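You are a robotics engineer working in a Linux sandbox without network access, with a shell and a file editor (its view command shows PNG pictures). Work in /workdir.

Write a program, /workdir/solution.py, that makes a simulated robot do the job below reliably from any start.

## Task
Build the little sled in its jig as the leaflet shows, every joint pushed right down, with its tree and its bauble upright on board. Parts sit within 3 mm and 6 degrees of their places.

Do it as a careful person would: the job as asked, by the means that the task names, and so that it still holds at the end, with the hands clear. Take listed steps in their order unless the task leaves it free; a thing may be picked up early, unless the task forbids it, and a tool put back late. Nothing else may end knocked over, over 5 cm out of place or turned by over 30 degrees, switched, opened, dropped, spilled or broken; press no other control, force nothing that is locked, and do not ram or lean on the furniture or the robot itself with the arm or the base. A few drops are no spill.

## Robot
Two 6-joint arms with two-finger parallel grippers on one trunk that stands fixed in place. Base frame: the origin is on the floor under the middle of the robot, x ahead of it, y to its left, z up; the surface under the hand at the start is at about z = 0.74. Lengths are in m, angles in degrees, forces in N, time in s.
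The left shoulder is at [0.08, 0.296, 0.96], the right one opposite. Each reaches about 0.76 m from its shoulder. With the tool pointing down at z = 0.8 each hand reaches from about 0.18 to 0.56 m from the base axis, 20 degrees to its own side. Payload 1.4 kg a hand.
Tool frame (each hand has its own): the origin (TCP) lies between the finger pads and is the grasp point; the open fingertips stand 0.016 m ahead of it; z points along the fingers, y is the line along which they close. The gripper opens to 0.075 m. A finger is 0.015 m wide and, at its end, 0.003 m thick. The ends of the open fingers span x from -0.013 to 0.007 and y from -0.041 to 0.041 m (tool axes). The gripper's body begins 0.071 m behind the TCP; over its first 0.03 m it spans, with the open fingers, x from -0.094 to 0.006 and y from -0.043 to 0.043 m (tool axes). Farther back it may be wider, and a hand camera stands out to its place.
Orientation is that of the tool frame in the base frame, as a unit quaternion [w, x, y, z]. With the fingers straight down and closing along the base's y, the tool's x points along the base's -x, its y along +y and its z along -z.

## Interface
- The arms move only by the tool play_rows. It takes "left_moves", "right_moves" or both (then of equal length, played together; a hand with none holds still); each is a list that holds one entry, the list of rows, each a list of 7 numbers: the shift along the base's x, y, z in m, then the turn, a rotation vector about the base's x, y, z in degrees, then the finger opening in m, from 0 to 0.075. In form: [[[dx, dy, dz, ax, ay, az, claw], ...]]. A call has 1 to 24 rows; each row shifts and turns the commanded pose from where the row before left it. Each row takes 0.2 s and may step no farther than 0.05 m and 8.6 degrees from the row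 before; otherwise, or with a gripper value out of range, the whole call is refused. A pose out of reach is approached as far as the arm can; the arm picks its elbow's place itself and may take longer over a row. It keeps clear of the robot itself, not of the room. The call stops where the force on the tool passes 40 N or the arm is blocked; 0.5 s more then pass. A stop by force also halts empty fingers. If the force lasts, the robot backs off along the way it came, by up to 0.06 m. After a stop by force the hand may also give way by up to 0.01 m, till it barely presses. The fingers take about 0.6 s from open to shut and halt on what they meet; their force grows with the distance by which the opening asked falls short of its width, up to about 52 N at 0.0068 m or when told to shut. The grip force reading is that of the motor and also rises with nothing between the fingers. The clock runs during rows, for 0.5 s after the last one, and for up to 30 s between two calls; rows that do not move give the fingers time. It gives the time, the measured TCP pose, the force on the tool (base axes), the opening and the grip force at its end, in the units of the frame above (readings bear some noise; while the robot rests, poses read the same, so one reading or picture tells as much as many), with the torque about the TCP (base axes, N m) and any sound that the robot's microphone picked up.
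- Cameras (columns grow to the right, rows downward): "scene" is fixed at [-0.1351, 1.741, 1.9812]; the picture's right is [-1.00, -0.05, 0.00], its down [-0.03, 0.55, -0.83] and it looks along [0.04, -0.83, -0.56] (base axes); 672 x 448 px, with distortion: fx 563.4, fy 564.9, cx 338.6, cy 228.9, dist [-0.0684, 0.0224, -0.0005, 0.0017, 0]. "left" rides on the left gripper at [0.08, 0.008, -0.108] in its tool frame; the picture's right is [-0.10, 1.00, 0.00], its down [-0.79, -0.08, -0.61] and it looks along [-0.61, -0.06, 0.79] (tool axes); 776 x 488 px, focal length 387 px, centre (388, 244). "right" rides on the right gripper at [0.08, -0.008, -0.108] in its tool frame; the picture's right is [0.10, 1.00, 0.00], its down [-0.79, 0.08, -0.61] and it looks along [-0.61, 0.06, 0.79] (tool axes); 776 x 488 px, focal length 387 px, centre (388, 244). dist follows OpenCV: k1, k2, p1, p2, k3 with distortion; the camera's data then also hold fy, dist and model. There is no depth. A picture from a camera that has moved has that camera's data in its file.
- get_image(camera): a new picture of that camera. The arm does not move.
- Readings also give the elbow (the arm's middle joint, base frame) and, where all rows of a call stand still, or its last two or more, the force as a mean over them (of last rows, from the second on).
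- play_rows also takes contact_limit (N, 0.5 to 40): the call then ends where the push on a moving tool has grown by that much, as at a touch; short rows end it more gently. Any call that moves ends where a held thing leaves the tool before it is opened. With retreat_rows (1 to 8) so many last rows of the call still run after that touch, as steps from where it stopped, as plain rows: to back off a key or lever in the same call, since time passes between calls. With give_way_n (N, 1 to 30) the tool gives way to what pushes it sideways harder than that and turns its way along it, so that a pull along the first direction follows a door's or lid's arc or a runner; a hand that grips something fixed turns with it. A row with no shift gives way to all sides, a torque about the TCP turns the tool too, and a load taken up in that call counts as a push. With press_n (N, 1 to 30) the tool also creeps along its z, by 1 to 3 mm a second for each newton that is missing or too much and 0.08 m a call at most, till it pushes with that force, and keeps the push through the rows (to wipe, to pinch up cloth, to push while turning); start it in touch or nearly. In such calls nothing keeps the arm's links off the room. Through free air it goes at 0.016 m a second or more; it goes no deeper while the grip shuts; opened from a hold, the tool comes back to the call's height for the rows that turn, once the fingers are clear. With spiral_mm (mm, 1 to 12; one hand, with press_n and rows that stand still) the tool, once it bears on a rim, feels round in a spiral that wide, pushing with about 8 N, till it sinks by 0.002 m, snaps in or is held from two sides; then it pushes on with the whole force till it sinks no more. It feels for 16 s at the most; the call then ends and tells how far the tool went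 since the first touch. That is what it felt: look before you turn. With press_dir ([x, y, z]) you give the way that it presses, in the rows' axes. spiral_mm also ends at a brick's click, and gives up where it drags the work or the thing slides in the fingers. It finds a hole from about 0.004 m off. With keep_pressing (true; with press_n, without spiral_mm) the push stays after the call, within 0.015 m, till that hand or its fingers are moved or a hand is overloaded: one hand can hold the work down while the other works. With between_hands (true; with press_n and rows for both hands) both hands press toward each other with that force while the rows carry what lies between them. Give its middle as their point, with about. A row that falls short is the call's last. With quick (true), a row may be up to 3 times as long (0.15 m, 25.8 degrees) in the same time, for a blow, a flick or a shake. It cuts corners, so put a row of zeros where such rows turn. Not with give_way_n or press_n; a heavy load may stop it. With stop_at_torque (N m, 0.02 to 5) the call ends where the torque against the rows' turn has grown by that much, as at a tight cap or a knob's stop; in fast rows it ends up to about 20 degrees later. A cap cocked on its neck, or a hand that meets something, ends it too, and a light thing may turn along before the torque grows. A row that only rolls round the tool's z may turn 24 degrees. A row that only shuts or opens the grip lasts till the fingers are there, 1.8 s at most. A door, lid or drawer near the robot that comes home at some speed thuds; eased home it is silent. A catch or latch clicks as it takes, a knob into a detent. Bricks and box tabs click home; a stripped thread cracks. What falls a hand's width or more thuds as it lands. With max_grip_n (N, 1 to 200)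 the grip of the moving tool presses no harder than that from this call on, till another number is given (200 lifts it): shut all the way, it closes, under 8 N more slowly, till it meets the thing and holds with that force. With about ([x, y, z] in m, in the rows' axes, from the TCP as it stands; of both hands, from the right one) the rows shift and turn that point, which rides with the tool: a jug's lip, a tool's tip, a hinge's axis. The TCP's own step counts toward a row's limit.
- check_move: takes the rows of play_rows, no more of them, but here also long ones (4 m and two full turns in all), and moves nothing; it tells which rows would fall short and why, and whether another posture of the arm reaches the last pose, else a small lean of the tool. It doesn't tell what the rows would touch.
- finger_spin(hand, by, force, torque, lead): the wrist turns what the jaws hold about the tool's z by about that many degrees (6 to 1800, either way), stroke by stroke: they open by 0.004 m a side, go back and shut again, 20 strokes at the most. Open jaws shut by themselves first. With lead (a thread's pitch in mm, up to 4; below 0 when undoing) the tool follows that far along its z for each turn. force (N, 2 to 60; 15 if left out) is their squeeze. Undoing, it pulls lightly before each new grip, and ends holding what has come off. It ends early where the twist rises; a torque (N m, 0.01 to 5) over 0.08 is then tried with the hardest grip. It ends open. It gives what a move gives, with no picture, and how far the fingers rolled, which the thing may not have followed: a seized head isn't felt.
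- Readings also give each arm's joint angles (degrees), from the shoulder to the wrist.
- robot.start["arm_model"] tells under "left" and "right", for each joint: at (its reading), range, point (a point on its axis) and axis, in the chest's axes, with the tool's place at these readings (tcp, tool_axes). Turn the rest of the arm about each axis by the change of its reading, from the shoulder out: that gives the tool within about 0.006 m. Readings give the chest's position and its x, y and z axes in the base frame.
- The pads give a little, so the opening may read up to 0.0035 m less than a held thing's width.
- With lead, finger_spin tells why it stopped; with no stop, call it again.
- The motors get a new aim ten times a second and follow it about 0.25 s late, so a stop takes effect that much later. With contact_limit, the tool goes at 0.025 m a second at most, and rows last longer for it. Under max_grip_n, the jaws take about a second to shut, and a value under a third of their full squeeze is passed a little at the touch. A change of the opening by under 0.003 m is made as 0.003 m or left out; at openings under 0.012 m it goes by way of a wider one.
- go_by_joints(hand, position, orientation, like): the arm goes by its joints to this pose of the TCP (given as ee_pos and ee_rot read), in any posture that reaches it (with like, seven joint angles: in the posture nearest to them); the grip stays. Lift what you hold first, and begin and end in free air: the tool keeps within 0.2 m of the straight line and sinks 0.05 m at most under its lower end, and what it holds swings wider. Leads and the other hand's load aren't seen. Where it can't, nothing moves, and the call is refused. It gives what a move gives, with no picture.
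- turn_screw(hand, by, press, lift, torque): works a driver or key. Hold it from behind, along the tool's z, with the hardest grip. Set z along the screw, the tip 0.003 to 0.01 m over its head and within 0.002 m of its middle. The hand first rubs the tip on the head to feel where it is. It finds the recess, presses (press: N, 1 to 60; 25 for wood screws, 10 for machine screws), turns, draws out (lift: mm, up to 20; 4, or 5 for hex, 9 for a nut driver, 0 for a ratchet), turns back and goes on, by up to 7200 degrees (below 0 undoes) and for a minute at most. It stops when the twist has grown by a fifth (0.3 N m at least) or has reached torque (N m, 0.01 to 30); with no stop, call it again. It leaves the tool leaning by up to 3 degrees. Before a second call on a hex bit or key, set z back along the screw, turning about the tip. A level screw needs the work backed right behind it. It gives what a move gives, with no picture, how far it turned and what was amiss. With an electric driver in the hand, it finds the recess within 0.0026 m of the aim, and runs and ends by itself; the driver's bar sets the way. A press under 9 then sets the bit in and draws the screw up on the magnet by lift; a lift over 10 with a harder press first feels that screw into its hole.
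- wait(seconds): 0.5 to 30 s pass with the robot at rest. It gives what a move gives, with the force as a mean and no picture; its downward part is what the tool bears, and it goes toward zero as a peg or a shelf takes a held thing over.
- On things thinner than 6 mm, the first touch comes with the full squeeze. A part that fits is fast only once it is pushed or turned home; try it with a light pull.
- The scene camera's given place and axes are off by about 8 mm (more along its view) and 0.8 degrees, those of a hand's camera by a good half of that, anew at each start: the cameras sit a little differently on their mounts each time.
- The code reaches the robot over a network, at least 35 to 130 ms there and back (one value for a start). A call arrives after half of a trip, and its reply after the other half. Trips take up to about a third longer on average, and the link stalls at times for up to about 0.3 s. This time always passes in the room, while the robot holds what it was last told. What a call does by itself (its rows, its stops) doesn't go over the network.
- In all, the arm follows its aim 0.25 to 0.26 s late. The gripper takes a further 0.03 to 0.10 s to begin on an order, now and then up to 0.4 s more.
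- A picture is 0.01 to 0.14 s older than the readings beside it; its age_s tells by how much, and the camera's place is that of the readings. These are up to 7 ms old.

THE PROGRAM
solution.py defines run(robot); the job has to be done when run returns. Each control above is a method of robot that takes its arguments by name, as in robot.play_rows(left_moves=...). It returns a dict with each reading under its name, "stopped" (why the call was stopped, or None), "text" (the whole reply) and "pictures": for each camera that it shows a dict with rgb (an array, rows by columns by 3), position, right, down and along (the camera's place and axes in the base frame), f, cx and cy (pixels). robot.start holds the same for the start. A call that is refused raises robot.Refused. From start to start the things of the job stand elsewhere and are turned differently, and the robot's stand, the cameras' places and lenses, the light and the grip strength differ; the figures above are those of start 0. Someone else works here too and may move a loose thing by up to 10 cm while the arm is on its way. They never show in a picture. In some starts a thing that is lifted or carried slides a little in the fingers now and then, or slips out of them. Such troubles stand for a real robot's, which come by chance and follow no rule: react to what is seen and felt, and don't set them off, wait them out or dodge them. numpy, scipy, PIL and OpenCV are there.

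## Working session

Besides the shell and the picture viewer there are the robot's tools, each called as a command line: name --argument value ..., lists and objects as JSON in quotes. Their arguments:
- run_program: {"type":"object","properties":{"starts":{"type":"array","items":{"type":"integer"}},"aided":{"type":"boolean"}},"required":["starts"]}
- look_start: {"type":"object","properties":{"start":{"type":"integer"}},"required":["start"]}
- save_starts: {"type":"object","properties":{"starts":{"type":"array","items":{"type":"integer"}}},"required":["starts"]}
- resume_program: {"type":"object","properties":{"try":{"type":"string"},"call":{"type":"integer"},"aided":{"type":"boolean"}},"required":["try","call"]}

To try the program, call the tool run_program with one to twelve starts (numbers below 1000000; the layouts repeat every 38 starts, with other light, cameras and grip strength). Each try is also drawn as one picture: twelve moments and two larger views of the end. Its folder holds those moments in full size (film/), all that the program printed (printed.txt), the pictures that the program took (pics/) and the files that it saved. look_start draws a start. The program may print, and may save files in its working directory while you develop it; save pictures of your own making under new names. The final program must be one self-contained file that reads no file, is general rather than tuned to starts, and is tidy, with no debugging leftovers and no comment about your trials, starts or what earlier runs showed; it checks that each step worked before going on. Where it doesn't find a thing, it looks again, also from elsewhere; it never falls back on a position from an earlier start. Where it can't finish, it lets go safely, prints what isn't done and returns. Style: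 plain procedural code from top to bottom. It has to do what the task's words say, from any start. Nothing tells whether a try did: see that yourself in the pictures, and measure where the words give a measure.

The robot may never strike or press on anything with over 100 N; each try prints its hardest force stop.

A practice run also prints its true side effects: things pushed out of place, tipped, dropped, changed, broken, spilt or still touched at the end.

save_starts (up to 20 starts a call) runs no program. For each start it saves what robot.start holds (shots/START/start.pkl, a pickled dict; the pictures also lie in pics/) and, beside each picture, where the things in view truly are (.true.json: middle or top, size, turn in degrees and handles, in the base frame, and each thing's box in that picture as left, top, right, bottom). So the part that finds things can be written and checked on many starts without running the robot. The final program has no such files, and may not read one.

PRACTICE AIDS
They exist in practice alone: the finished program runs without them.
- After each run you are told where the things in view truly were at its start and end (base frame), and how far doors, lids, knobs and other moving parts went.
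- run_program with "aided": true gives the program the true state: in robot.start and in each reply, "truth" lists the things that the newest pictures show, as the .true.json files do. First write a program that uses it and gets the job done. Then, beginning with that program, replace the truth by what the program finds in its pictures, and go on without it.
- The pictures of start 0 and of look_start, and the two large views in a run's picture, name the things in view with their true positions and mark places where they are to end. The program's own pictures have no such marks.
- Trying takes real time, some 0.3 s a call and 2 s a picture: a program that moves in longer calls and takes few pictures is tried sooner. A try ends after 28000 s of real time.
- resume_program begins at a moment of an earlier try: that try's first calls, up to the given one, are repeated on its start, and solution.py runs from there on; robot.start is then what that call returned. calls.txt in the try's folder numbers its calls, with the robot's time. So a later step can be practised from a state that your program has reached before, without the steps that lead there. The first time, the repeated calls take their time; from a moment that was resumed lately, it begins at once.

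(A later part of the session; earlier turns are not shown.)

run_program --starts '[114,126,124,128,121,118,123,150]' --aided true

```text
start 114: the program ran to its end; ended at 1125 s after 962 calls; force stops 0; side effects: none; picture: runs/051_start114/film.png
truly, at the start (base frame, m): sled runner middle [0.454, 0.29, 0.778], turned -87.0 degrees; sled runner middle [0.457, 0.245, 0.778], turned -87.0 degrees; cross bearer middle [0.328, 0.129, 0.756], turned -152.0 degrees; cross bearer middle [0.649, 0.284, 0.756], turned 66.0 degrees; backrest middle [0.524, 0.376, 0.784], turned -87.0 degrees; narrow slat middle [0.444, -0.049, 0.756], turned -96.0 degrees; narrow slat middle [0.431, -0.169, 0.756], turned -96.0 degrees; wide slat middle [0.438, -0.109, 0.756], turned -96.0 degrees; tow bar middle [0.672, -0.061, 0.748], turned -69.0 degrees; small bauble middle [0.634, -0.077, 0.772], turned 40.0 degrees; mini yarn tree middle [0.567, -0.213, 0.75], turned 5.0 degrees; green mailer left front ear middle [0.355, -0.413, 0.741], turned to -0.0 degrees (shut 90.0, open 0.0); green mailer front wall middle [0.353, -0.53, 0.741], turned to -0.0 degrees (shut 90.0, open 0.0); green mailer left outer wall middle [0.425, -0.395, 0.741], turned to -0.0 degrees (shut 90.0, open 0.0); green mailer left wall top middle [0.425, -0.36, 0.741], turned to -0.0 degrees (shut 90.0, open 0.0); green mailer middle [0.425, -0.53, 0.741], turned -90.0 degrees
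truly, at the end (base frame, m): sled runner middle [0.507, 0.17, 0.782], turned -90.0 degrees; sled runner middle [0.506, 0.09, 0.782], turned -90.0 degrees; cross bearer middle [0.467, 0.13, 0.795], turned 90.0 degrees; cross bearer middle [0.572, 0.13, 0.795], turned -90.0 degrees; backrest middle [0.609, 0.129, 0.819], turned -90.0 degrees; narrow slat middle [0.52, 0.088, 0.804], turned -90.0 degrees; narrow slat middle [0.52, 0.172, 0.804], turned -90.0 degrees; wide slat middle [0.52, 0.13, 0.804], turned -90.0 degrees; tow bar middle [0.7, -0.052, 0.748], turned -57.0 degrees; small bauble middle [0.634, -0.077, 0.772], turned 40.0 degrees; mini yarn tree middle [0.567, -0.213, 0.75], turned 5.0 degrees; green mailer left front ear middle [0.355, -0.413, 0.741], turned to -0.0 degrees (shut 90.0, open 0.0); green mailer front wall middle [0.353, -0.53, 0.741], turned to -0.0 degrees (shut 90.0, open 0.0); green mailer left outer wall middle [0.425, -0.395, 0.741], turned to -0.0 degrees (shut 90.0, open 0.0); green mailer left wall top middle [0.425, -0.36, 0.741], turned to -0.0 degrees (shut 90.0, open 0.0); green mailer left inner wall middle [0.425, -0.326, 0.741], turned to -0.0 degrees (shut 90.0, open 0.0)
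truly, parts that move: green mailer left front ear turns from 90 (shut) to 0 (open) degrees: -0 at the start, -0 to -0 on the way, -0 at the end; green mailer front wall turns from 90 (shut) to 0 (open) degrees: -0 at the start, -0 to -0 on the way, -0 at the end; green mailer left outer wall turns from 90 (shut) to 0 (open) degrees: -0 at the start, -0 to -0 on the way, -0 at the end; green mailer left wall top turns from 90 (shut) to 0 (open) degrees: -0 at the start, -0 to -0 on the way, -0 at the end; green mailer left inner wall turns from 90 (shut) to 0 (open) degrees: -0 at the start, -0 to -0 on the way, -0 at the end; green mailer left back ear turns from 90 (shut) to 0 (open) degrees: 0 at the start, 0 to 0 on the way, 0 at the end; green mailer left lid wing turns from 90 (shut) to 0 (open) degrees: 0 at the start, 0 to 0 on the way, 0 at the end

start 126: the program ran to its end; ended at 2274 s after 2196 calls; force stops 2, the hardest at 44 N; side effects: sledge rest on the floor; bauble box was pushed out of place; sledge load rack was pushed out of place; picture: runs/051_start126/film.png
truly, at the start (base frame, m): sled runner middle [0.487, 0.234, 0.778], turned -100.0 degrees; sled runner middle [0.48, 0.19, 0.778], turned -100.0 degrees; cross bearer middle [0.39, 0.419, 0.756], turned 179.0 degrees; cross bearer middle [0.497, 0.316, 0.76], turned -100.0 degrees; backrest middle [0.575, 0.302, 0.784], turned -100.0 degrees; narrow slat middle [0.383, -0.096, 0.756], turned -73.0 degrees; narrow slat middle [0.418, -0.211, 0.756], turned -73.0 degrees; wide slat middle [0.4, -0.154, 0.756], turned -73.0 degrees; tow bar middle [0.674, 0.069, 0.748], turned 68.0 degrees; small bauble middle [0.648, -0.066, 0.772], turned -44.0 degrees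; mini yarn tree middle [0.656, -0.212, 0.777], turned 154.0 degrees; green mailer left front ear middle [0.355, -0.463, 0.741], turned to -0.0 degrees (shut 90.0, open 0.0); green mailer left wall top middle [0.425, -0.41, 0.741], turned to -0.0 degrees (shut 90.0, open 0.0); green mailer left outer wall middle [0.425, -0.445, 0.741], turned to -0.0 degrees (shut 90.0, open 0.0); green mailer left inner wall middle [0.425, -0.376, 0.741], turned to -0.0 degrees (shut 90.0, open 0.0); green mailer front wall middle [0.353, -0.58, 0.741], turned to -0.0 degrees (shut 90.0, open 0.0)
truly, at the end (base frame, m): sled runner middle [0.389, -0.204, 0.774], turned -111.0 degrees; sled runner middle [0.347, -0.275, 0.774], turned -111.0 degrees; cross bearer middle [0.323, -0.225, 0.792], turned 68.0 degrees; cross bearer middle [0.422, -0.264, 0.792], turned 67.0 degrees; backrest middle [0.57, 0.087, 0.764], turned -97.0 degrees; narrow slat middle [0.515, 0.122, 0.759], turned -89.0 degrees; narrow slat middle [0.41, -0.212, 0.755], turned -74.0 degrees; wide slat middle [0.415, -0.322, 0.743], turned -112.0 degrees; tow bar middle [0.405, 0.08, 0.764], turned 89.0 degrees; small bauble middle [0.458, 0.04, 0.773], turned -94.0 degrees; mini yarn tree middle [0.508, 0.101, 0.771], turned 121.0 degrees; green mailer left inner wall middle [0.389, -0.442, 0.742], turned to -0.0 degrees (shut 90.0, open 0.0); green mailer left wall top middle [0.395, -0.475, 0.742], turned to -0.0 degrees (shut 90.0, open 0.0); green mailer left front ear middle [0.336, -0.54, 0.742], turned to 0.0 degrees (shut 90.0, open 0.0); clear dome middle [0.437, 0.58, 0.777], turned -90.0 degrees; green mailer left outer wall middle [0.402, -0.51, 0.742], turned to 0.0 degrees (shut 90.0, open 0.0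)
truly, parts that move: green mailer left front ear turns from 90 (shut) to 0 (open) degrees: -0 at the start, -0 to -0 on the way, 0 at the end; green mailer left wall top turns from 90 (shut) to 0 (open) degrees: -0 at the start, -0 to -0 on the way, -0 at the end; green mailer left outer wall turns from 90 (shut) to 0 (open) degrees: -0 at the start, -0 to -0 on the way, 0 at the end; green mailer left inner wall turns from 90 (shut) to 0 (open) degrees: -0 at the start, -0 to -0 on the way, -0 at the end; green mailer front wall turns from 90 (shut) to 0 (open) degrees: -0 at the start, -0 to -0 on the way, -0 at the end; green mailer left back ear turns from 90 (shut) to 0 (open) degrees: 0 at the start, 0 to 0 on the way, 0 at the end; green mailer left lid wing turns from 90 (shut) to 0 (open) degrees: 0 at the start, 0 to 0 on the way, 0 at the end

start 124: the program ran to its end; ended at 782 s after 657 calls; force stops 0; side effects: none; picture: runs/051_start124/film.png
truly, at the start (base frame, m): sled runner middle [0.416, 0.232, 0.778], turned -97.0 degrees; sled runner middle [0.411, 0.188, 0.778], turned -97.0 degrees; cross bearer middle [0.283, 0.325, 0.744], turned 94.0 degrees; cross bearer middle [0.421, 0.314, 0.76], turned -97.0 degrees; backrest middle [0.5, 0.305, 0.784], turned -97.0 degrees; narrow slat middle [0.332, -0.077, 0.756], turned -61.0 degrees; narrow slat middle [0.391, -0.182, 0.756], turned -61.0 degrees; wide slat middle [0.361, -0.129, 0.756], turned -61.0 degrees; tow bar middle [0.429, -0.3, 0.748], turned -177.0 degrees; small bauble middle [0.624, -0.009, 0.772], turned 28.0 degrees; mini yarn tree middle [0.614, -0.102, 0.777], turned 29.0 degrees; green mailer left front ear middle [0.305, -0.463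, 0.741], turned to -0.0 degrees (shut 90.0, open 0.0); slotted rack middle [0.431, 0.271, 0.745], turned -97.0 degrees; green mailer left outer wall middle [0.375, -0.445, 0.741], turned to -0.0 degrees (shut 90.0, open 0.0); green mailer left wall top middle [0.375, -0.41, 0.741], turned to -0.0 degrees (shut 90.0, open 0.0); green mailer left inner wall middle [0.375, -0.376, 0.741], turned to -0.0 degrees (shut 90.0, open 0.0)
truly, at the end (base frame, m): sled runner middle [0.456, 0.119, 0.782], turned -90.0 degrees; sled runner middle [0.455, 0.039, 0.782], turned -90.0 degrees; cross bearer middle [0.416, 0.079, 0.795], turned 89.0 degrees; cross bearer middle [0.52, 0.082, 0.804], turned 89.0 degrees; backrest middle [0.5, 0.305, 0.784], turned -97.0 degrees; narrow slat middle [0.332, -0.077, 0.756], turned -61.0 degrees; narrow slat middle [0.391, -0.182, 0.756], turned -61.0 degrees; wide slat middle [0.467, 0.084, 0.814], turned -93.0 degrees; tow bar middle [0.429, -0.3, 0.748], turned -177.0 degrees; mini yarn tree middle [0.614, -0.102, 0.777], turned 29.0 degrees; green mailer left front ear middle [0.305, -0.463, 0.741], turned to -0.0 degrees (shut 90.0, open 0.0); green mailer left wall top middle [0.375, -0.41, 0.741], turned to -0.0 degrees (shut 90.0, open 0.0); green mailer left outer wall middle [0.375, -0.445, 0.741], turned to -0.0 degrees (shut 90.0, open 0.0); green mailer left inner wall middle [0.375, -0.376, 0.741], turned to -0.0 degrees (shut 90.0, open 0.0); clear dome middle [0.387, 0.58, 0.777], turned -90.0 degrees; green mailer left back ear middle [0.445, -0.463, 0.741], turned to 0.0 degrees (shut 90.0, open 0.0)
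truly, parts that move: green mailer left front ear turns from 90 (shut) to 0 (open) degrees: -0 at the start, -0 to -0 on the way, -0 at the end; green mailer left outer wall turns from 90 (shut) to 0 (open) degrees: -0 at the start, -0 to -0 on the way, -0 at the end; green mailer left wall top turns from 90 (shut) to 0 (open) degrees: -0 at the start, -0 to -0 on the way, -0 at the end; green mailer left inner wall turns from 90 (shut) to 0 (open) degrees: -0 at the start, -0 to -0 on the way, -0 at the end; green mailer front wall turns from 90 (shut) to 0 (open) degrees: -0 at the start, -0 to -0 on the way, -0 at the end; green mailer left back ear turns from 90 (shut) to 0 (open) degrees: 0 at the start, 0 to 0 on the way, 0 at the end; green mailer left lid wing turns from 90 (shut) to 0 (open) degrees: 0 at the start, 0 to 0 on the way, 0 at the end

start 128: the program ran to its end; ended at 1087 s after 1015 calls; force stops 0; side effects: none; picture: runs/051_start128/film.png
truly, at the start (base frame, m): sled runner middle [0.555, 0.232, 0.778], turned -87.0 degrees; sled runner middle [0.557, 0.187, 0.778], turned -87.0 degrees; cross bearer middle [0.365, 0.303, 0.756], turned 104.0 degrees; cross bearer middle [0.39, 0.111, 0.756], turned -158.0 degrees; backrest middle [0.626, 0.318, 0.784], turned -87.0 degrees; narrow slat middle [0.425, -0.08, 0.756], turned -86.0 degrees; narrow slat middle [0.434, -0.2, 0.756], turned -86.0 degrees; wide slat middle [0.429, -0.14, 0.756], turned -86.0 degrees; tow bar middle [0.691, -0.187, 0.748], turned 94.0 degrees; small bauble middle [0.623, 0.002, 0.786], turned 16.0 degrees; green mailer left front ear middle [0.405, -0.463, 0.741], turned to -0.0 degrees (shut 90.0, open 0.0); slotted rack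 middle [0.563, 0.273, 0.745], turned -87.0 degrees; green mailer front wall middle [0.403, -0.58, 0.741], turned to -0.0 degrees (shut 90.0, open 0.0); green mailer left outer wall middle [0.475, -0.445, 0.741], turned to -0.0 degrees (shut 90.0, open 0.0); green mailer left wall top middle [0.475, -0.41, 0.741], turned to -0.0 degrees (shut 90.0, open 0.0); green mailer left inner wall middle [0.475, -0.376, 0.741], turned to -0.0 degrees (shut 90.0, open 0.0)
truly, at the end (base frame, m): sled runner middle [0.557, 0.12, 0.782], turned -90.0 degrees; sled runner middle [0.557, 0.04, 0.782], turned -90.0 degrees; cross bearer middle [0.517, 0.08, 0.795], turned 90.0 degrees; cross bearer middle [0.623, 0.079, 0.795], turned -90.0 degrees; backrest middle [0.647, 0.079, 0.829], turned -89.0 degrees; narrow slat middle [0.57, 0.038, 0.805], turned -90.0 degrees; narrow slat middle [0.57, 0.122, 0.805], turned -90.0 degrees; wide slat middle [0.57, 0.08, 0.804], turned -90.0 degrees; tow bar middle [0.455, 0.08, 0.804], turned 90.0 degrees; small bauble middle [0.64, 0.0, 0.784], turned 11.0 degrees; mini yarn tree middle [0.517, -0.267, 0.777], turned -15.0 degrees; green mailer left front ear middle [0.405, -0.463, 0.741], turned to -0.0 degrees (shut 90.0, open 0.0); green mailer left wall top middle [0.475, -0.41, 0.741], turned to -0.0 degrees (shut 90.0, open 0.0); green mailer left outer wall middle [0.475, -0.445, 0.741], turned to -0.0 degrees (shut 90.0, open 0.0); green mailer left inner wall middle [0.475, -0.376, 0.741], turned to -0.0 degrees (shut 90.0, open 0.0); green mailer front wall middle [0.403, -0.58, 0.741], turned to -0.0 degrees (shut 90.0, open 0.0)
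truly, parts that move: green mailer left front ear turns from 90 (shut) to 0 (open) degrees: -0 at the start, -0 to -0 on the way, -0 at the end; green mailer front wall turns from 90 (shut) to 0 (open) degrees: -0 at the start, -0 to -0 on the way, -0 at the end; green mailer left outer wall turns from 90 (shut) to 0 (open) degrees: -0 at the start, -0 to -0 on the way, -0 at the end; green mailer left wall top turns from 90 (shut) to 0 (open) degrees: -0 at the start, -0 to -0 on the way, -0 at the end; green mailer left inner wall turns from 90 (shut) to 0 (open) degrees: -0 at the start, -0 to -0 on the way, -0 at the end; green mailer left back ear turns from 90 (shut) to 0 (open) degrees: 0 at the start, 0 to 0 on the way, 0 at the end; green mailer left lid wing turns from 90 (shut) to 0 (open) degrees: 0 at the start, 0 to 0 on the way, 0 at the end

start 121: the program ran to its end; ended at 1433 s after 1247 calls; force stops 0; side effects: none; picture: runs/051_start121/film.png
truly, at the start (base frame, m): sled runner middle [0.481, 0.287, 0.778], turned -81.0 degrees; sled runner middle [0.488, 0.243, 0.778], turned -81.0 degrees; cross bearer middle [0.394, 0.356, 0.76], turned -81.0 degrees; cross bearer middle [0.463, 0.367, 0.76], turned -81.0 degrees; backrest middle [0.542, 0.38, 0.784], turned -81.0 degrees; narrow slat middle [0.377, -0.026, 0.756], turned -80.0 degrees; narrow slat middle [0.398, -0.144, 0.756], turned -80.0 degrees; wide slat middle [0.388, -0.085, 0.756], turned -80.0 degrees; tow bar middle [0.672, 0.024, 0.748], turned 112.0 degrees; small bauble middle [0.641, -0.084, 0.772], turned 93.0 degrees; mini yarn tree middle [0.739, -0.14, 0.777], turned 12.0 degrees; green mailer left front ear middle [0.355, -0.413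, 0.741], turned to -0.0 degrees (shut 90.0, open 0.0); green mailer left outer wall middle [0.425, -0.395, 0.741], turned to -0.0 degrees (shut 90.0, open 0.0); green mailer front wall middle [0.353, -0.53, 0.741], turned to -0.0 degrees (shut 90.0, open 0.0); green mailer left wall top middle [0.425, -0.36, 0.741], turned to -0.0 degrees (shut 90.0, open 0.0); green mailer left inner wall middle [0.425, -0.326, 0.741], turned to -0.0 degrees (shut 90.0, open 0.0)
truly, at the end (base frame, m): sled runner middle [0.507, 0.17, 0.782], turned -90.0 degrees; sled runner middle [0.507, 0.09, 0.782], turned -90.0 degrees; cross bearer middle [0.467, 0.13, 0.794], turned -90.0 degrees; cross bearer middle [0.573, 0.13, 0.794], turned 90.0 degrees; backrest middle [0.61, 0.13, 0.818], turned -90.0 degrees; narrow slat middle [0.52, 0.088, 0.804], turned -90.0 degrees; narrow slat middle [0.52, 0.172, 0.804], turned -90.0 degrees; wide slat middle [0.52, 0.13, 0.803], turned -90.0 degrees; tow bar middle [0.405, 0.13, 0.804], turned 90.0 degrees; small bauble middle [0.543, 0.129, 0.835], turned -102.0 degrees; mini yarn tree middle [0.492, 0.131, 0.834], turned 13.0 degrees; green mailer left front ear middle [0.355, -0.413, 0.741], turned to -0.0 degrees (shut 90.0, open 0.0); green mailer front wall middle [0.353, -0.53, 0.741], turned to -0.0 degrees (shut 90.0, open 0.0); green mailer left outer wall middle [0.425, -0.395, 0.741], turned to -0.0 degrees (shut 90.0, open 0.0); green mailer left wall top middle [0.425, -0.36, 0.741], turned to -0.0 degrees (shut 90.0, open 0.0); green mailer left inner wall middle [0.425, -0.326, 0.741], turned to -0.0 degrees (shut 90.0, open 0.0)
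truly, parts that move: green mailer left front ear turns from 90 (shut) to 0 (open) degrees: -0 at the start, -0 to -0 on the way, -0 at the end; green mailer left outer wall turns from 90 (shut) to 0 (open) degrees: -0 at the start, -0 to -0 on the way, -0 at the end; green mailer front wall turns from 90 (shut) to 0 (open) degrees: -0 at the start, -0 to -0 on the way, -0 at the end; green mailer left wall top turns from 90 (shut) to 0 (open) degrees: -0 at the start, -0 to -0 on the way, -0 at the end; green mailer left inner wall turns from 90 (shut) to 0 (open) degrees: -0 at the start, -0 to -0 on the way, -0 at the end; green mailer left back ear turns from 90 (shut) to 0 (open) degrees: 0 at the start, 0 to 0 on the way, 0 at the end; green mailer left lid wing turns from 90 (shut) to 0 (open) degrees: 0 at the start, 0 to 0 on the way, 0 at the end; green mailer back wall turns from 90 (shut) to 0 (open) degrees: -0 at the start, -0 to -0 on the way, -0 at the end

start 118: the program did not end by itself; ended at 735 s after 723 calls; force stops 0; side effects: none; picture: runs/051_start118/film.png
truly, at the start (base frame, m): sled runner middle [0.488, 0.242, 0.778], turned -82.0 degrees; sled runner middle [0.494, 0.198, 0.778], turned -82.0 degrees; cross bearer middle [0.465, 0.417, 0.756], turned -147.0 degrees; cross bearer middle [0.668, 0.224, 0.756], turned -82.0 degrees; backrest middle [0.552, 0.334, 0.784], turned -82.0 degrees; narrow slat middle [0.397, -0.031, 0.756], turned -86.0 degrees; narrow slat middle [0.405, -0.151, 0.756], turned -86.0 degrees; wide slat middle [0.401, -0.091, 0.756], turned -86.0 degrees; tow bar middle [0.679, -0.219, 0.748], turned -89.0 degrees; small bauble middle [0.66, -0.141, 0.772], turned 2.0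 degrees; mini yarn tree middle [0.601, -0.261, 0.75], turned 8.0 degrees; green mailer left front ear middle [0.355, -0.463, 0.741], turned to -0.0 degrees (shut 90.0, open 0.0); clear dome middle [0.437, 0.58, 0.777], turned -90.0 degrees; green mailer left outer wall middle [0.425, -0.445, 0.741], turned to -0.0 degrees (shut 90.0, open 0.0); green mailer left wall top middle [0.425, -0.41, 0.741], turned to -0.0 degrees (shut 90.0, open 0.0); green mailer left inner wall middle [0.425, -0.376, 0.741], turned to -0.0 degrees (shut 90.0, open 0.0)
truly, at the end (base frame, m): sled runner middle [0.507, 0.12, 0.782], turned -90.0 degrees; sled runner middle [0.507, 0.04, 0.782], turned -90.0 degrees; cross bearer middle [0.467, 0.08, 0.795], turned 90.0 degrees; cross bearer middle [0.572, 0.08, 0.794], turned -90.0 degrees; backrest middle [0.552, 0.334, 0.784], turned -82.0 degrees; narrow slat middle [0.52, 0.038, 0.804], turned -90.0 degrees; narrow slat middle [0.52, 0.122, 0.803], turned -90.0 degrees; wide slat middle [0.52, 0.08, 0.804], turned -90.0 degrees; tow bar middle [0.679, -0.219, 0.748], turned -89.0 degrees; small bauble middle [0.66, -0.141, 0.772], turned 2.0 degrees; mini yarn tree middle [0.601, -0.261, 0.75], turned 8.0 degrees; slotted rack middle [0.493, 0.284, 0.745], turned -82.0 degrees; slat rest middle [0.401, -0.091, 0.746], turned -86.0 degrees; ornament rack middle [0.556, -0.134, 0.748], turned -71.0 degrees; clear dome middle [0.437, 0.58, 0.777], turned -90.0 degrees; leaflet middle [0.806, 0.159, 0.873], turned -87.0 degrees
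truly, parts that move: green mailer left front ear turns from 90 (shut) to 0 (open) degrees: -0 at the start, -0 to -0 on the way, -0 at the end; green mailer left outer wall turns from 90 (shut) to 0 (open) degrees: -0 at the start, -0 to -0 on the way, -0 at the end; green mailer left wall top turns from 90 (shut) to 0 (open) degrees: -0 at the start, -0 to -0 on the way, -0 at the end; green mailer left inner wall turns from 90 (shut) to 0 (open) degrees: -0 at the start, -0 to -0 on the way, -0 at the end; green mailer front wall turns from 90 (shut) to 0 (open) degrees: -0 at the start, -0 to -0 on the way, -0 at the end; green mailer left back ear turns from 90 (shut) to 0 (open) degrees: 0 at the start, 0 to 0 on the way, 0 at the end; green mailer left lid wing turns from 90 (shut) to 0 (open) degrees: 0 at the start, 0 to 0 on the way, 0 at the end

start 123: the program ran to its end; ended at 1638 s after 1581 calls; force stops 0; side effects: none; picture: runs/051_start123/film.png
truly, at the start (base frame, m): sled runner middle [0.408, 0.253, 0.778], turned -94.0 degrees; sled runner middle [0.405, 0.208, 0.778], turned -94.0 degrees; cross bearer middle [0.293, 0.106, 0.756], turned 84.0 degrees; cross bearer middle [0.465, 0.166, 0.756], turned -178.0 degrees; backrest middle [0.488, 0.331, 0.784], turned -94.0 degrees; narrow slat middle [0.359, -0.034, 0.756], turned -86.0 degrees; narrow slat middle [0.369, -0.154, 0.756], turned -86.0 degrees; wide slat middle [0.364, -0.094, 0.756], turned -86.0 degrees; tow bar middle [0.532, -0.008, 0.748], turned -8.0 degrees; small bauble middle [0.574, -0.261, 0.758], turned -132.0 degrees; mini yarn tree middle [0.433, -0.272, 0.777], turned 157.0 degrees; clear dome middle [0.387, 0.58, 0.777], turned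 -90.0 degrees; green mailer left front ear middle [0.305, -0.463, 0.741], turned to -0.0 degrees (shut 90.0, open 0.0); green mailer left outer wall middle [0.375, -0.445, 0.741], turned to -0.0 degrees (shut 90.0, open 0.0); green mailer left wall top middle [0.375, -0.41, 0.741], turned to -0.0 degrees (shut 90.0, open 0.0); green mailer left inner wall middle [0.375, -0.376, 0.741], turned to -0.0 degrees (shut 90.0, open 0.0)
truly, at the end (base frame, m): sled runner middle [0.457, 0.118, 0.782], turned -90.0 degrees; sled runner middle [0.457, 0.039, 0.782], turned -90.0 degrees; cross bearer middle [0.417, 0.078, 0.795], turned 90.0 degrees; cross bearer middle [0.522, 0.078, 0.794], turned 90.0 degrees; backrest middle [0.562, 0.08, 0.828], turned -90.0 degrees; narrow slat middle [0.469, 0.036, 0.804], turned -90.0 degrees; narrow slat middle [0.469, 0.12, 0.805], turned -90.0 degrees; wide slat middle [0.469, 0.078, 0.804], turned -90.0 degrees; tow bar middle [0.354, 0.078, 0.805], turned 90.0 degrees; small bauble middle [0.486, 0.082, 0.835], turned -52.0 degrees; mini yarn tree middle [0.441, 0.079, 0.834], turned 173.0 degrees; green mailer left front ear middle [0.305, -0.463, 0.741], turned to -0.0 degrees (shut 90.0, open 0.0); green mailer left wall top middle [0.375, -0.41, 0.741], turned to -0.0 degrees (shut 90.0, open 0.0); green mailer left outer wall middle [0.375, -0.445, 0.741], turned to -0.0 degrees (shut 90.0, open 0.0); green mailer left inner wall middle [0.375, -0.376, 0.741], turned to -0.0 degrees (shut 90.0, open 0.0); clear dome middle [0.387, 0.58, 0.777], turned -90.0 degrees
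truly, parts that move: green mailer left front ear turns from 90 (shut) to 0 (open) degrees: -0 at the start, -0 to -0 on the way, -0 at the end; green mailer left outer wall turns from 90 (shut) to 0 (open) degrees: -0 at the start, -0 to -0 on the way, -0 at the end; green mailer left wall top turns from 90 (shut) to 0 (open) degrees: -0 at the start, -0 to -0 on the way, -0 at the end; green mailer left inner wall turns from 90 (shut) to 0 (open) degrees: -0 at the start, -0 to -0 on the way, -0 at the end; green mailer front wall turns from 90 (shut) to 0 (open) degrees: -0 at the start, -0 to -0 on the way, -0 at the end; green mailer left back ear turns from 90 (shut) to 0 (open) degrees: 0 at the start, 0 to 0 on the way, 0 at the end; green mailer left lid wing turns from 90 (shut) to 0 (open) degrees: 0 at the start, 0 to 0 on the way, 0 at the end

start 150: the program ran to its end; ended at 1390 s after 1425 calls; force stops 0; side effects: none; picture: runs/051_start150/film.png
truly, at the start (base frame, m): sled runner middle [0.466, 0.295, 0.778], turned -89.0 degrees; sled runner middle [0.468, 0.25, 0.778], turned -89.0 degrees; cross bearer middle [0.355, 0.463, 0.756], turned -142.0 degrees; cross bearer middle [0.669, 0.176, 0.756], turned -105.0 degrees; backrest middle [0.54, 0.378, 0.784], turned -89.0 degrees; narrow slat middle [0.405, -0.051, 0.756], turned -81.0 degrees; narrow slat middle [0.424, -0.169, 0.756], turned -81.0 degrees; wide slat middle [0.415, -0.11, 0.756], turned -81.0 degrees; tow bar middle [0.698, -0.116, 0.748], turned -128.0 degrees; small bauble middle [0.479, 0.012, 0.772], turned -6.0 degrees; mini yarn tree middle [0.557, -0.102, 0.777], turned -115.0 degrees; green mailer left front ear middle [0.355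, -0.413, 0.741], turned to -0.0 degrees (shut 90.0, open 0.0); green mailer front wall middle [0.353, -0.53, 0.741], turned to -0.0 degrees (shut 90.0, open 0.0); green mailer left outer wall middle [0.425, -0.395, 0.741], turned to -0.0 degrees (shut 90.0, open 0.0); green mailer left wall top middle [0.425, -0.36, 0.741], turned to -0.0 degrees (shut 90.0, open 0.0); green mailer left inner wall middle [0.425, -0.326, 0.741], turned to -0.0 degrees (shut 90.0, open 0.0)
truly, at the end (base frame, m): sled runner middle [0.507, 0.169, 0.782], turned -90.0 degrees; sled runner middle [0.507, 0.089, 0.782], turned -90.0 degrees; cross bearer middle [0.467, 0.129, 0.795], turned 90.0 degrees; cross bearer middle [0.572, 0.129, 0.794], turned -90.0 degrees; backrest middle [0.603, 0.128, 0.824], turned -90.0 degrees; narrow slat middle [0.52, 0.087, 0.804], turned -90.0 degrees; narrow slat middle [0.52, 0.171, 0.805], turned -90.0 degrees; wide slat middle [0.52, 0.129, 0.804], turned -90.0 degrees; tow bar middle [0.404, 0.129, 0.805], turned -89.0 degrees; small bauble middle [0.542, 0.129, 0.836], turned 32.0 degrees; mini yarn tree middle [0.492, 0.129, 0.834], turned -119.0 degrees; green mailer left front ear middle [0.355, -0.413, 0.741], turned to -0.0 degrees (shut 90.0, open 0.0); green mailer front wall middle [0.353, -0.53, 0.741], turned to -0.0 degrees (shut 90.0, open 0.0); green mailer left outer wall middle [0.425, -0.395, 0.741], turned to -0.0 degrees (shut 90.0, open 0.0); green mailer left wall top middle [0.425, -0.36, 0.741], turned to -0.0 degrees (shut 90.0, open 0.0); green mailer left inner wall middle [0.425, -0.326, 0.741], turned to -0.0 degrees (shut 90.0, open 0.0)
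truly, parts that move: green mailer left front ear turns from 90 (shut) to 0 (open) degrees: -0 at the start, -0 to -0 on the way, -0 at the end; green mailer front wall turns from 90 (shut) to 0 (open) degrees: -0 at the start, -0 to -0 on the way, -0 at the end; green mailer left outer wall turns from 90 (shut) to 0 (open) degrees: -0 at the start, -0 to -0 on the way, -0 at the end; green mailer left wall top turns from 90 (shut) to 0 (open) degrees: -0 at the start, -0 to -0 on the way, -0 at the end; green mailer left inner wall turns from 90 (shut) to 0 (open) degrees: -0 at the start, -0 to -0 on the way, -0 at the end; green mailer left back ear turns from 90 (shut) to 0 (open) degrees: 0 at the start, 0 to 0 on the way, 0 at the end; green mailer left lid wing turns from 90 (shut) to 0 (open) degrees: 0 at the start, 0 to 0 on the way, 0 at the end
```

```bash
cd /workdir && cat dev/n.py && python3 dev/n.py 51 | cut -c1-1500
```

```text
"""compact notes: n.py RUN [START] [from to [width]]"""
import sys,glob,re
run=int(sys.argv[1]); pat='%03d_start%s'%(run,sys.argv[2] if len(sys.argv)>2 else '*')
for d in sorted(glob.glob('/workdir/runs/'+pat)):
    try: L=[l.rstrip() for l in open(d+'/notes.txt')]
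    except OSError: print('==',d[-12:],'no notes'); continue
    if len(sys.argv)>3:
        a,b=int(sys.argv[3]),int(sys.argv[4]) if len(sys.argv)>4 else 10**6
        for l in L:
            if l and a<=int(l.split()[0])<=b: print(re.sub(' +',' ',l)[:int(sys.argv[5]) if len(sys.argv)>5 else 150])
        continue
    cur=dict(t='== '+d.split('/')[-1],f=0,d=0,x=[]); out=[cur]
    for l in L:
        if not l: continue
        w=l.split()
        if ' plan ' in l or ' again ' in l:
            m=re.match(r"(\d+) (.*) plan (None|False|\('(\w)\w+', (\w)\w+, '([\d.]+)')",l)
            t='%s %s:%s'%(m[1],m[2][:4],'NONE' if not m[4] else m[4]+('' if m[5]=='T' else '(rest)')+m[6].split('.')[0]) if m else l
            cur=dict(t=t,f=0,d=0,F=0,h='',x=[]); out.append(cur)
        elif w[1]=='feel': cur['f']+=1
        elif w[1]=='drive':
            v=re.findall(r'\[(.*?)\]',l); cur['d']+=1; cur['F']=-float(v[0].split()[2]); cur['h']=v[1].split()[2]
        elif w[1] not in('pick','over','down','width','sled','held','straighten'): cur['x'].append(' '.join(w)[:120].replace("'",''))
    print(' | '.join(' '.join([c['t']]+(['f%d'%c['f']] if c['f']>3 else [])+(['d%d F%.0f h%s'%(c['d'],c['F'],c['h'])] if c['d'] and (c['d']>18 or abs(float(c['h']))>0.6) else ['F%.0f'%c['F']] if c['d'] else [])+c['x']) for c in out))
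== 051_start114 32 sightings [l, l, l, l, r, r, r, r, r] 32 guess leaflet 1.93 32 guess rack 1.52 32 guess ornament rack 1.52 32 guess wide slat 1.37 32 guess narrow slat 1 1.4 32 guess narrow slat 2 1.35 32 guess slat rest 2.07 32 guess runner 1 1.36 32 guess runner 2 1.34 32 guess backrest 1.68 32 guess bearer 1 1.26 32 guess bearer 2 1.16 32 guess tow bar 1.51 32 guess bauble 1.36 32 guess tree 1.37 32 survey 660 jig [521.4 133.2 0.1] missing [] | 32 runn:l1 49 TROUBLE badly held | 70 runn:l2 F6 117 true rr(-1.6 -3.2 0.4|0) | 117 runn:l1 f6 F6 187 true rr(-1.5 -3.2 0.4|0) rr(-1.6 -3.2 0.4|0) | 187 bear:l6 F26 280 true rr(-1.5 -3.2 0.4|0) rr(-1.6 -2.2 0.4|1) br(-1.9 -2.3 0.0|0) | 280 bear:l1 F28 397 true rr(-1.5 -4.2 0.4|2) rr(-1.6 -4.2 0.4|1) br(-1.9 -4.1 0.0|0) br(-1.9 -5.3 2.0|3) 397 FAULT [] [bearer 1] 403 true rr(-1.5 -4.2 0.4|2) rr(-1.6 -4.2 0.4|1) br(-1.9 -4.1 0.0|0) br(-1.9 -5.3 2.0|3) 403 FAULT [] [bearer 1] | 403 bearer 1 again ('left', '3.2') F6 443 true rr(-1.5 -3.2 0.4|0) rr(-1.6 -2.2 0.4|1) br(-1.9 -2.1 2.0|3) br(-0.9 -3.3 0.0|1) 443 FAULT [] [bearer 2] | 443 bearer 2 again ('left', '0.9') F6 505 true rr(-1.5 -4.2 0.4|2) rr(-2.6 -4.2 0.4|1) br(-1.9 -4.1 0.0|0) br(-1.9 -5.3 2.0|3) 505 FAULT [] [bearer 1] | 505 wide:l2 F22 578 true rr(-1.5 -3.2 0.4|1) rr(-1.6 -3.2 0.4|0) br(-1.9 -3.1 0.0|1) br(-0.9 -3.3 0.0|0) wt(-1.4 -3.2 0.0|0) | 578 narr:l2 F10 636 true rr(-1.5 -4.2 0.4|2) rr(-1.6 -3.2 0.4|0) br(-1.9 -4.1 0.0|3) br(-1.9 -4.3 0.0|1) nt(-1.5 -4.2 0.0|0) wt(-1.4
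== 051_start118 no notes
== 051_start121 32 sightings [l, l, l, l, l, r, r, r, r, r] 32 guess leaflet 2.13 32 guess rack 1.47 32 guess ornament rack 1.53 32 guess wide slat 1.37 32 guess narrow slat 1 1.44 32 guess narrow slat 2 1.41 32 guess slat rest 2.02 32 guess runner 1 1.37 32 guess runner 2 1.35 32 guess backrest 1.69 32 guess bearer 1 1.27 32 guess bearer 2 1.23 32 guess tow bar 1.63 32 guess bauble 1.42 32 guess tree 1.41 32 survey 433 jig [522.1 137.0 0.6] missing [] | 32 tow :l(rest)22 | 67 runn:l1 F6 112 true rr(-2.6 -6.8 0.4|0) | 112 runn:l1 F6 162 true rr(-2.9 -6.8 0.4|0) rr(-2.6 -6.8 0.4|0) | 162 bear:l3 F28 251 true rr(-1.9 -7.8 0.4|1) rr(-2.6 -6.8 0.4|0) br(-2.7 -7.5 0.0|1) | 251 bear:l2 F22 326 true rr(-1.9 -6.8 0.4|0) rr(-2.6 -5.8 0.4|1) br(-2.6 -6.4 0.0|1) br(-2.6 -6.5 1.0|1) | 326 wide:l1 F12 400 true rr(-1.9 -6.8 0.4|0) rr(-2.6 -6.8 0.4|1) br(-2.6 -6.4 0.0|0) br(-2.7 -7.5 0.0|1) wt(-2.2 -6.9 0.0|0) | 400 narr:l2 F10 467 true rr(-1.9 -6.8 0.4|0) rr(-2.6 -6.8 0.4|1) br(-2.6 -6.4 1.0|2) br(-2.7 -7.5 0.0|1) nt(-2.6 -6.9 0.0|0) wt(-2.2 -6. | 467 narr:l3 F12 542 true rr(-1.9 -6.8 0.4|0) rr(-2.6 -5.8 0.4|1) br(-1.6 -6.4 0.0|2) br(-1.6 -6.5 0.0|2) nt(-2.6 -5.9 1.0|0) nt(-1.7 -6. | 542 back:l10 d20 F28 h2.7 654 true rr(-2.9 -6.8 0.4|0) rr(-3.6 -6.8 0.4|1) br(-3.6 -6.4 1.0|1) br(-3.6 -6.5 1.0|2) bt(-7.6 -6.8 4.0|8) nt(-3.6 -6. 654 FAULT [backrest] [] 661 true rr(-2.9 -6.8 0.4|0) rr(-3.6 -6.8 0.4|1) br(-3.6 -6.4 1.0|1) br(-3.6 -6.5 1.0|2) bt(-7.6 -6.8 4.0|8) nt(-3.6 -6. 661 FAULT [] [backr
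== 051_start123 32 sightings [l, l, l, l, l, r, r, r, r, r] 32 guess leaflet 1.87 32 guess rack 1.52 32 guess ornament rack 1.53 32 guess wide slat 1.35 32 guess narrow slat 1 1.4 32 guess narrow slat 2 1.37 32 guess slat rest 2 32 guess runner 1 1.35 32 guess runner 2 1.32 32 guess backrest 1.65 32 guess bearer 1 1.16 32 guess bearer 2 1.06 32 guess tow bar 1.55 32 guess bauble 1.86 32 guess tree 1.44 32 survey 635 jig [474.4 82.5 0.4] missing [] | 32 runn:l1 F6 77 true rr(-4.8 -2.4 0.4|0) | 77 runn:l1 F6 132 true rr(-4.3 -2.4 0.4|0) rr(-4.8 -2.4 0.4|0) | 132 bear:l2 F26 242 true rr(-4.3 -3.4 0.4|2) rr(-5.8 -3.4 0.4|1) br(-6.0 -3.8 0.0|1) | 242 bear:l1 F28 355 true rr(-4.3 -4.4 0.4|3) rr(-4.8 -4.4 0.4|3) br(-5.0 -4.1 1.0|1) br(-5.0 -4.9 0.0|1) | 355 wide:l1 F12 440 true rr(-4.3 -4.4 0.4|3) rr(-4.8 -4.4 0.4|3) br(-5.0 -4.1 0.0|0) br(-5.0 -4.9 0.0|1) wt(-5.5 -4.5 1.0|1) | 440 narr:l2 F8 516 true rr(-4.3 -4.4 0.4|3) rr(-4.8 -4.4 0.4|3) br(-5.0 -4.1 0.0|2) br(-5.0 -4.9 0.0|1) nt(-5.8 -4.5 1.0|1) wt(-5.5 -4. | 516 narr:l3 F10 593 true rr(-4.3 -3.4 0.4|2) rr(-4.8 -3.4 0.4|3) br(-4.9 -3.1 1.0|3) br(-5.0 -3.9 0.0|1) nt(-5.7 -3.5 1.0|1) nt(-4.2 -3. | 593 back:l1 d15 F28 h9.0 689 true rr(-4.3 -4.4 0.4|3) rr(-4.8 -4.4 0.4|3) br(-5.0 -4.1 0.0|1) br(-5.0 -4.9 1.0|1) bt(-2.9 -2.1 10.0|4) nt(-5.8 -4 689 FAULT [] [backrest] 696 true rr(-4.3 -4.4 0.4|3) rr(-4.8 -4.4 0.4|3) br(-5.0 -4.1 0.0|1) br(-5.0 -4.9 1.0|1) bt(-2.9 -2.1 10.0|4) nt(-5.8 -4 696 FAULT [] [backrest] | 696 backrest again ('l
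== 051_start124 32 sightings [l, r, l, l, l, l, r, r, r, r, r] 32 guess leaflet 1.82 32 guess rack 1.37 32 guess ornament rack 1.52 32 guess wide slat 1.42 32 guess narrow slat 1 1.45 32 guess narrow slat 2 1.45 32 guess slat rest 1.99 32 guess runner 1 1.33 32 guess runner 2 1.28 32 guess backrest 1.71 32 guess bearer 1 1.19 32 guess bearer 2 1.14 32 guess tow bar 1.49 32 guess bauble 1.48 32 guess tree 1.32 32 survey 568 jig [467.0 75.7 0.3] missing [] | 32 runn:l1 F6 77 true rr(2.7 4.3 0.4|0) | 77 runn:l1 F6 123 true rr(3.1 4.3 0.4|0) rr(2.7 4.3 0.4|0) | 123 bear:l2 d16 F28 h9.7 218 true rr(2.1 2.3 0.4|4) rr(1.7 2.3 0.4|4) br(1.5 4.0 10.0|1) | 218 bear:l(rest)38 | 250 bear:l(rest)21 | 283 bear:l1 d19 F28 h-0.0 403 true rr(3.1 2.3 0.4|4) rr(2.7 2.3 0.4|3) br(3.5 2.5 1.0|0) br(1.5 4.0 10.0|5) 403 FAULT [bearer 1] [] 409 true rr(3.1 2.3 0.4|4) rr(2.7 2.3 0.4|3) br(3.5 2.5 1.0|0) br(1.5 4.0 10.0|5) 409 FAULT [bearer 1] [] 409 guess bearer 1 1.22 | 409 bearer 1 again ('left', '1.4') d14 F28 h9.5 477 true rr(3.1 2.3 0.4|4) rr(2.7 2.3 0.4|4) br(2.5 2.5 0.0|0) br(2.5 4.0 10.0|3) 477 FAULT [] [bearer 1] | 477 bearer 1 again ('left', '1.6') d14 F28 h9.6 548 true rr(3.1 2.3 0.4|4) rr(2.7 2.3 0.4|4) br(2.5 2.5 0.0|0) br(2.5 4.0 10.0|3) 548 FAULT [] [bearer 1] | 548 wide:l2 f14 648 TROUBLE not in 649 travel left no way 649 TROUBLE no way 650 travel left no way 657 FIN [wide slat not fitted, narrow slat not fitted, narrow slat not fitted, backrest not fitted, tow bar not
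== 051_start126 32 sightings [l, r, l, l, l, l, l, r, r, r, r, r] 32 guess leaflet 1.76 32 guess rack 1.5 32 guess ornament rack 1.52 32 guess wide slat 1.23 32 guess narrow slat 1 1.38 32 guess narrow slat 2 1.33 32 guess slat rest 2 32 guess runner 1 1.37 32 guess runner 2 1.34 32 guess backrest 1.66 32 guess bearer 1 1.28 32 guess bearer 2 1.18 32 guess tow bar 1.51 32 guess bauble 1.45 32 guess tree 1.36 32 survey 549 jig [525.1 71.9 0.9] missing [] | 32 tow :l(rest)23 | 68 runn:l2 f4 F6 132 true rr(-5.7 8.4 0.4|0) | 132 runn:l1 f6 F6 198 true rr(-4.4 8.4 0.4|0) rr(-5.7 8.4 0.4|0) | 198 bear:l4 f14 d16 F28 h7.7 347 true rr(0.6 11.3 8.4|6) rr(-5.7 8.4 0.4|0) br(-5.5 7.4 14.0|6) 347 FAULT [runner 1] [] 354 true rr(0.6 11.3 8.4|6) rr(-5.7 8.4 0.4|0) br(-5.5 7.4 14.0|6) 354 FAULT [runner 1, bearer 1] [] | 354 bearer 1 again ('left', '5.5') 390 true rr(0.6 11.3 8.4|6) rr(-11.7 8.5 1.4|1) br(-11.5 7.5 14.0|6) 390 FAULT [runner 1] [runner 2, bearer 1] | 390 bearer 1 again ('left', '5.5') 415 true rr(0.6 10.3 8.4|5) rr(-14.7 9.6 2.4|2) br(-14.5 8.5 14.0|6) 415 FAULT [runner 1] [runner 2, bearer 1] | 415 bear:l1 d16 F28 h11.3 544 true rr(-1.4 9.4 8.4|12) rr(-11.8 5.5 2.4|6) br(-12.6 3.2 10.0|10) br(-11.6 1.5 19.0|12) 544 FAULT [runner 1, bearer 1, bearer 2] [runner 2] 551 true rr(-1.4 9.4 8.4|12) rr(-11.8 5.5 2.4|6) br(-12.6 3.2 10.0|10) br(-11.6 1.5 19.0|12) 551 FAULT [runner 1, bearer 1, bearer 2] [runner 2] | 551 bearer 2 again ('left', '0.9') F12 600 true rr(4.6 6.3 7.4|13) rr
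== 051_start128 32 sightings [r, l, l, l, r, r, r, r] 32 guess leaflet 2.07 32 guess rack 1.4 32 guess ornament rack 1.44 32 guess wide slat 1.34 32 guess narrow slat 1 1.34 32 guess narrow slat 2 1.3 32 guess slat rest 2.03 32 guess runner 1 1.36 32 guess runner 2 1.29 32 guess backrest 1.67 32 guess bearer 1 1.21 32 guess bearer 2 1.16 32 guess tow bar 1.54 32 guess bauble 1.33 32 guess tree 1.44 32 survey 649 jig [567.9 82.9 0.1] missing [] | 32 runn:l3 F6 95 true rr(2.0 -2.9 0.4|0) | 95 runn:l2 F6 142 true rr(2.1 -2.9 0.4|0) rr(2.0 -2.9 0.4|0) | 142 bear:l8 d16 F26 h-2.6 233 true rr(2.1 -2.9 0.4|0) rr(2.0 -2.9 0.4|1) br(1.6 -3.0 0.0|1) | 233 bear:l1 f4 F28 359 true rr(2.1 -2.9 0.4|1) rr(2.0 -2.9 0.4|1) br(1.6 -2.9 1.0|2) br(1.6 -3.0 0.0|1) 359 FAULT [] [bearer 1] 365 true rr(2.1 -2.9 0.4|1) rr(2.0 -2.9 0.4|1) br(1.6 -2.9 1.0|2) br(1.6 -3.0 0.0|1) 365 FAULT [] [bearer 1] | 365 bearer 1 again ('left', '1.3') F8 433 true rr(2.1 -3.9 0.4|1) rr(2.0 -2.9 0.4|0) br(1.6 -2.9 1.0|1) br(2.6 -4.0 1.0|1) | 433 wide:l3 F12 502 true rr(2.1 -3.9 0.4|2) rr(2.0 -2.9 0.4|0) br(1.6 -2.9 1.0|1) br(1.6 -4.0 0.0|1) wt(2.1 -2.9 1.0|0) | 502 narr:l3 F10 575 true rr(2.1 -3.9 0.4|2) rr(2.0 -3.9 0.4|1) br(1.6 -3.9 0.0|2) br(1.6 -4.0 1.0|1) nt(2.0 -3.9 0.0|1) wt(2.1 -3.9 1.0| | 575 narr:r9 F22 658 true rr(2.1 -2.9 0.4|1) rr(2.0 -2.9 0.4|0) br(1.6 -2.9 1.0|4) br(1.6 -3.0 0.0|1) nt(2.1 -2.9 1.0|1) nt(2.2 -2.9 0.0| | 658 back:l(rest)38 | 701 back:l20 d13 F28 h9.7 795 true rr(0.1 -2.9 1.4|1) rr(-0.0 -1.
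== 051_start150 32 sightings [l, l, l, l, l, l, r, r, r, r, r] 32 guess leaflet 1.88 32 guess rack 1.58 32 guess ornament rack 1.41 32 guess wide slat 1.34 32 guess narrow slat 1 1.36 32 guess narrow slat 2 1.3 32 guess slat rest 2.06 32 guess runner 1 1.35 32 guess runner 2 1.34 32 guess backrest 1.69 32 guess bearer 1 1.18 32 guess bearer 2 1.16 32 guess tow bar 1.53 32 guess bauble 1.58 32 guess tree 1.28 32 survey 657 jig [530.4 137.5 0.6] missing [] | 32 runn:l2 F6 93 true rr(-11.0 -7.3 0.4|0) | 93 runn:l1 F6 136 true rr(-10.2 -7.3 0.4|0) rr(-11.0 -7.3 0.4|0) | 136 bear:l8 F15 205 true rr(-10.2 -7.3 0.4|0) rr(-11.0 -7.3 0.4|1) br(-11.0 -7.9 0.0|0) | 205 bear:l1 d20 F28 h0.9 326 true rr(-10.2 -9.3 0.4|3) rr(-11.0 -8.3 0.4|2) br(-11.0 -7.9 3.0|1) br(-11.0 -9.9 2.0|3) 326 FAULT [] [bearer 1, bearer 2] 333 true rr(-10.2 -9.3 0.4|3) rr(-11.0 -8.3 0.4|2) br(-11.0 -7.9 3.0|1) br(-11.0 -9.9 2.0|3) 333 FAULT [] [bearer 1, bearer 2] | 333 bearer 1 again ('left', '5.2') F6 372 true rr(-10.2 -7.3 0.4|0) rr(-11.0 -7.3 0.4|0) br(-11.0 -5.9 4.0|4) br(-11.0 -7.9 0.0|1) 372 FAULT [] [bearer 2] | 372 bearer 2 again ('left', '0.9') F28 467 true rr(-10.2 -9.3 0.4|4) rr(-11.0 -9.3 0.4|4) br(-10.0 -8.9 1.0|0) br(-11.0 -10.9 3.0|4) 467 FAULT [] [bearer 1] | 467 wide:l2 F22 570 true rr(-10.2 -8.3 0.4|3) rr(-11.0 -8.3 0.4|1) br(-11.0 -7.9 1.0|1) br(-11.0 -8.9 0.0|1) wt(-10.5 -8.4 1.0|1) | 570 narr:l2 F8 648 true rr(-11.2 -8.3 0.4|3) rr(-12.0 -8.3 0.4|2) br(-11.0 -7.9 1.0|2) br(-11.0 -8.9 1.0|1) 
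```

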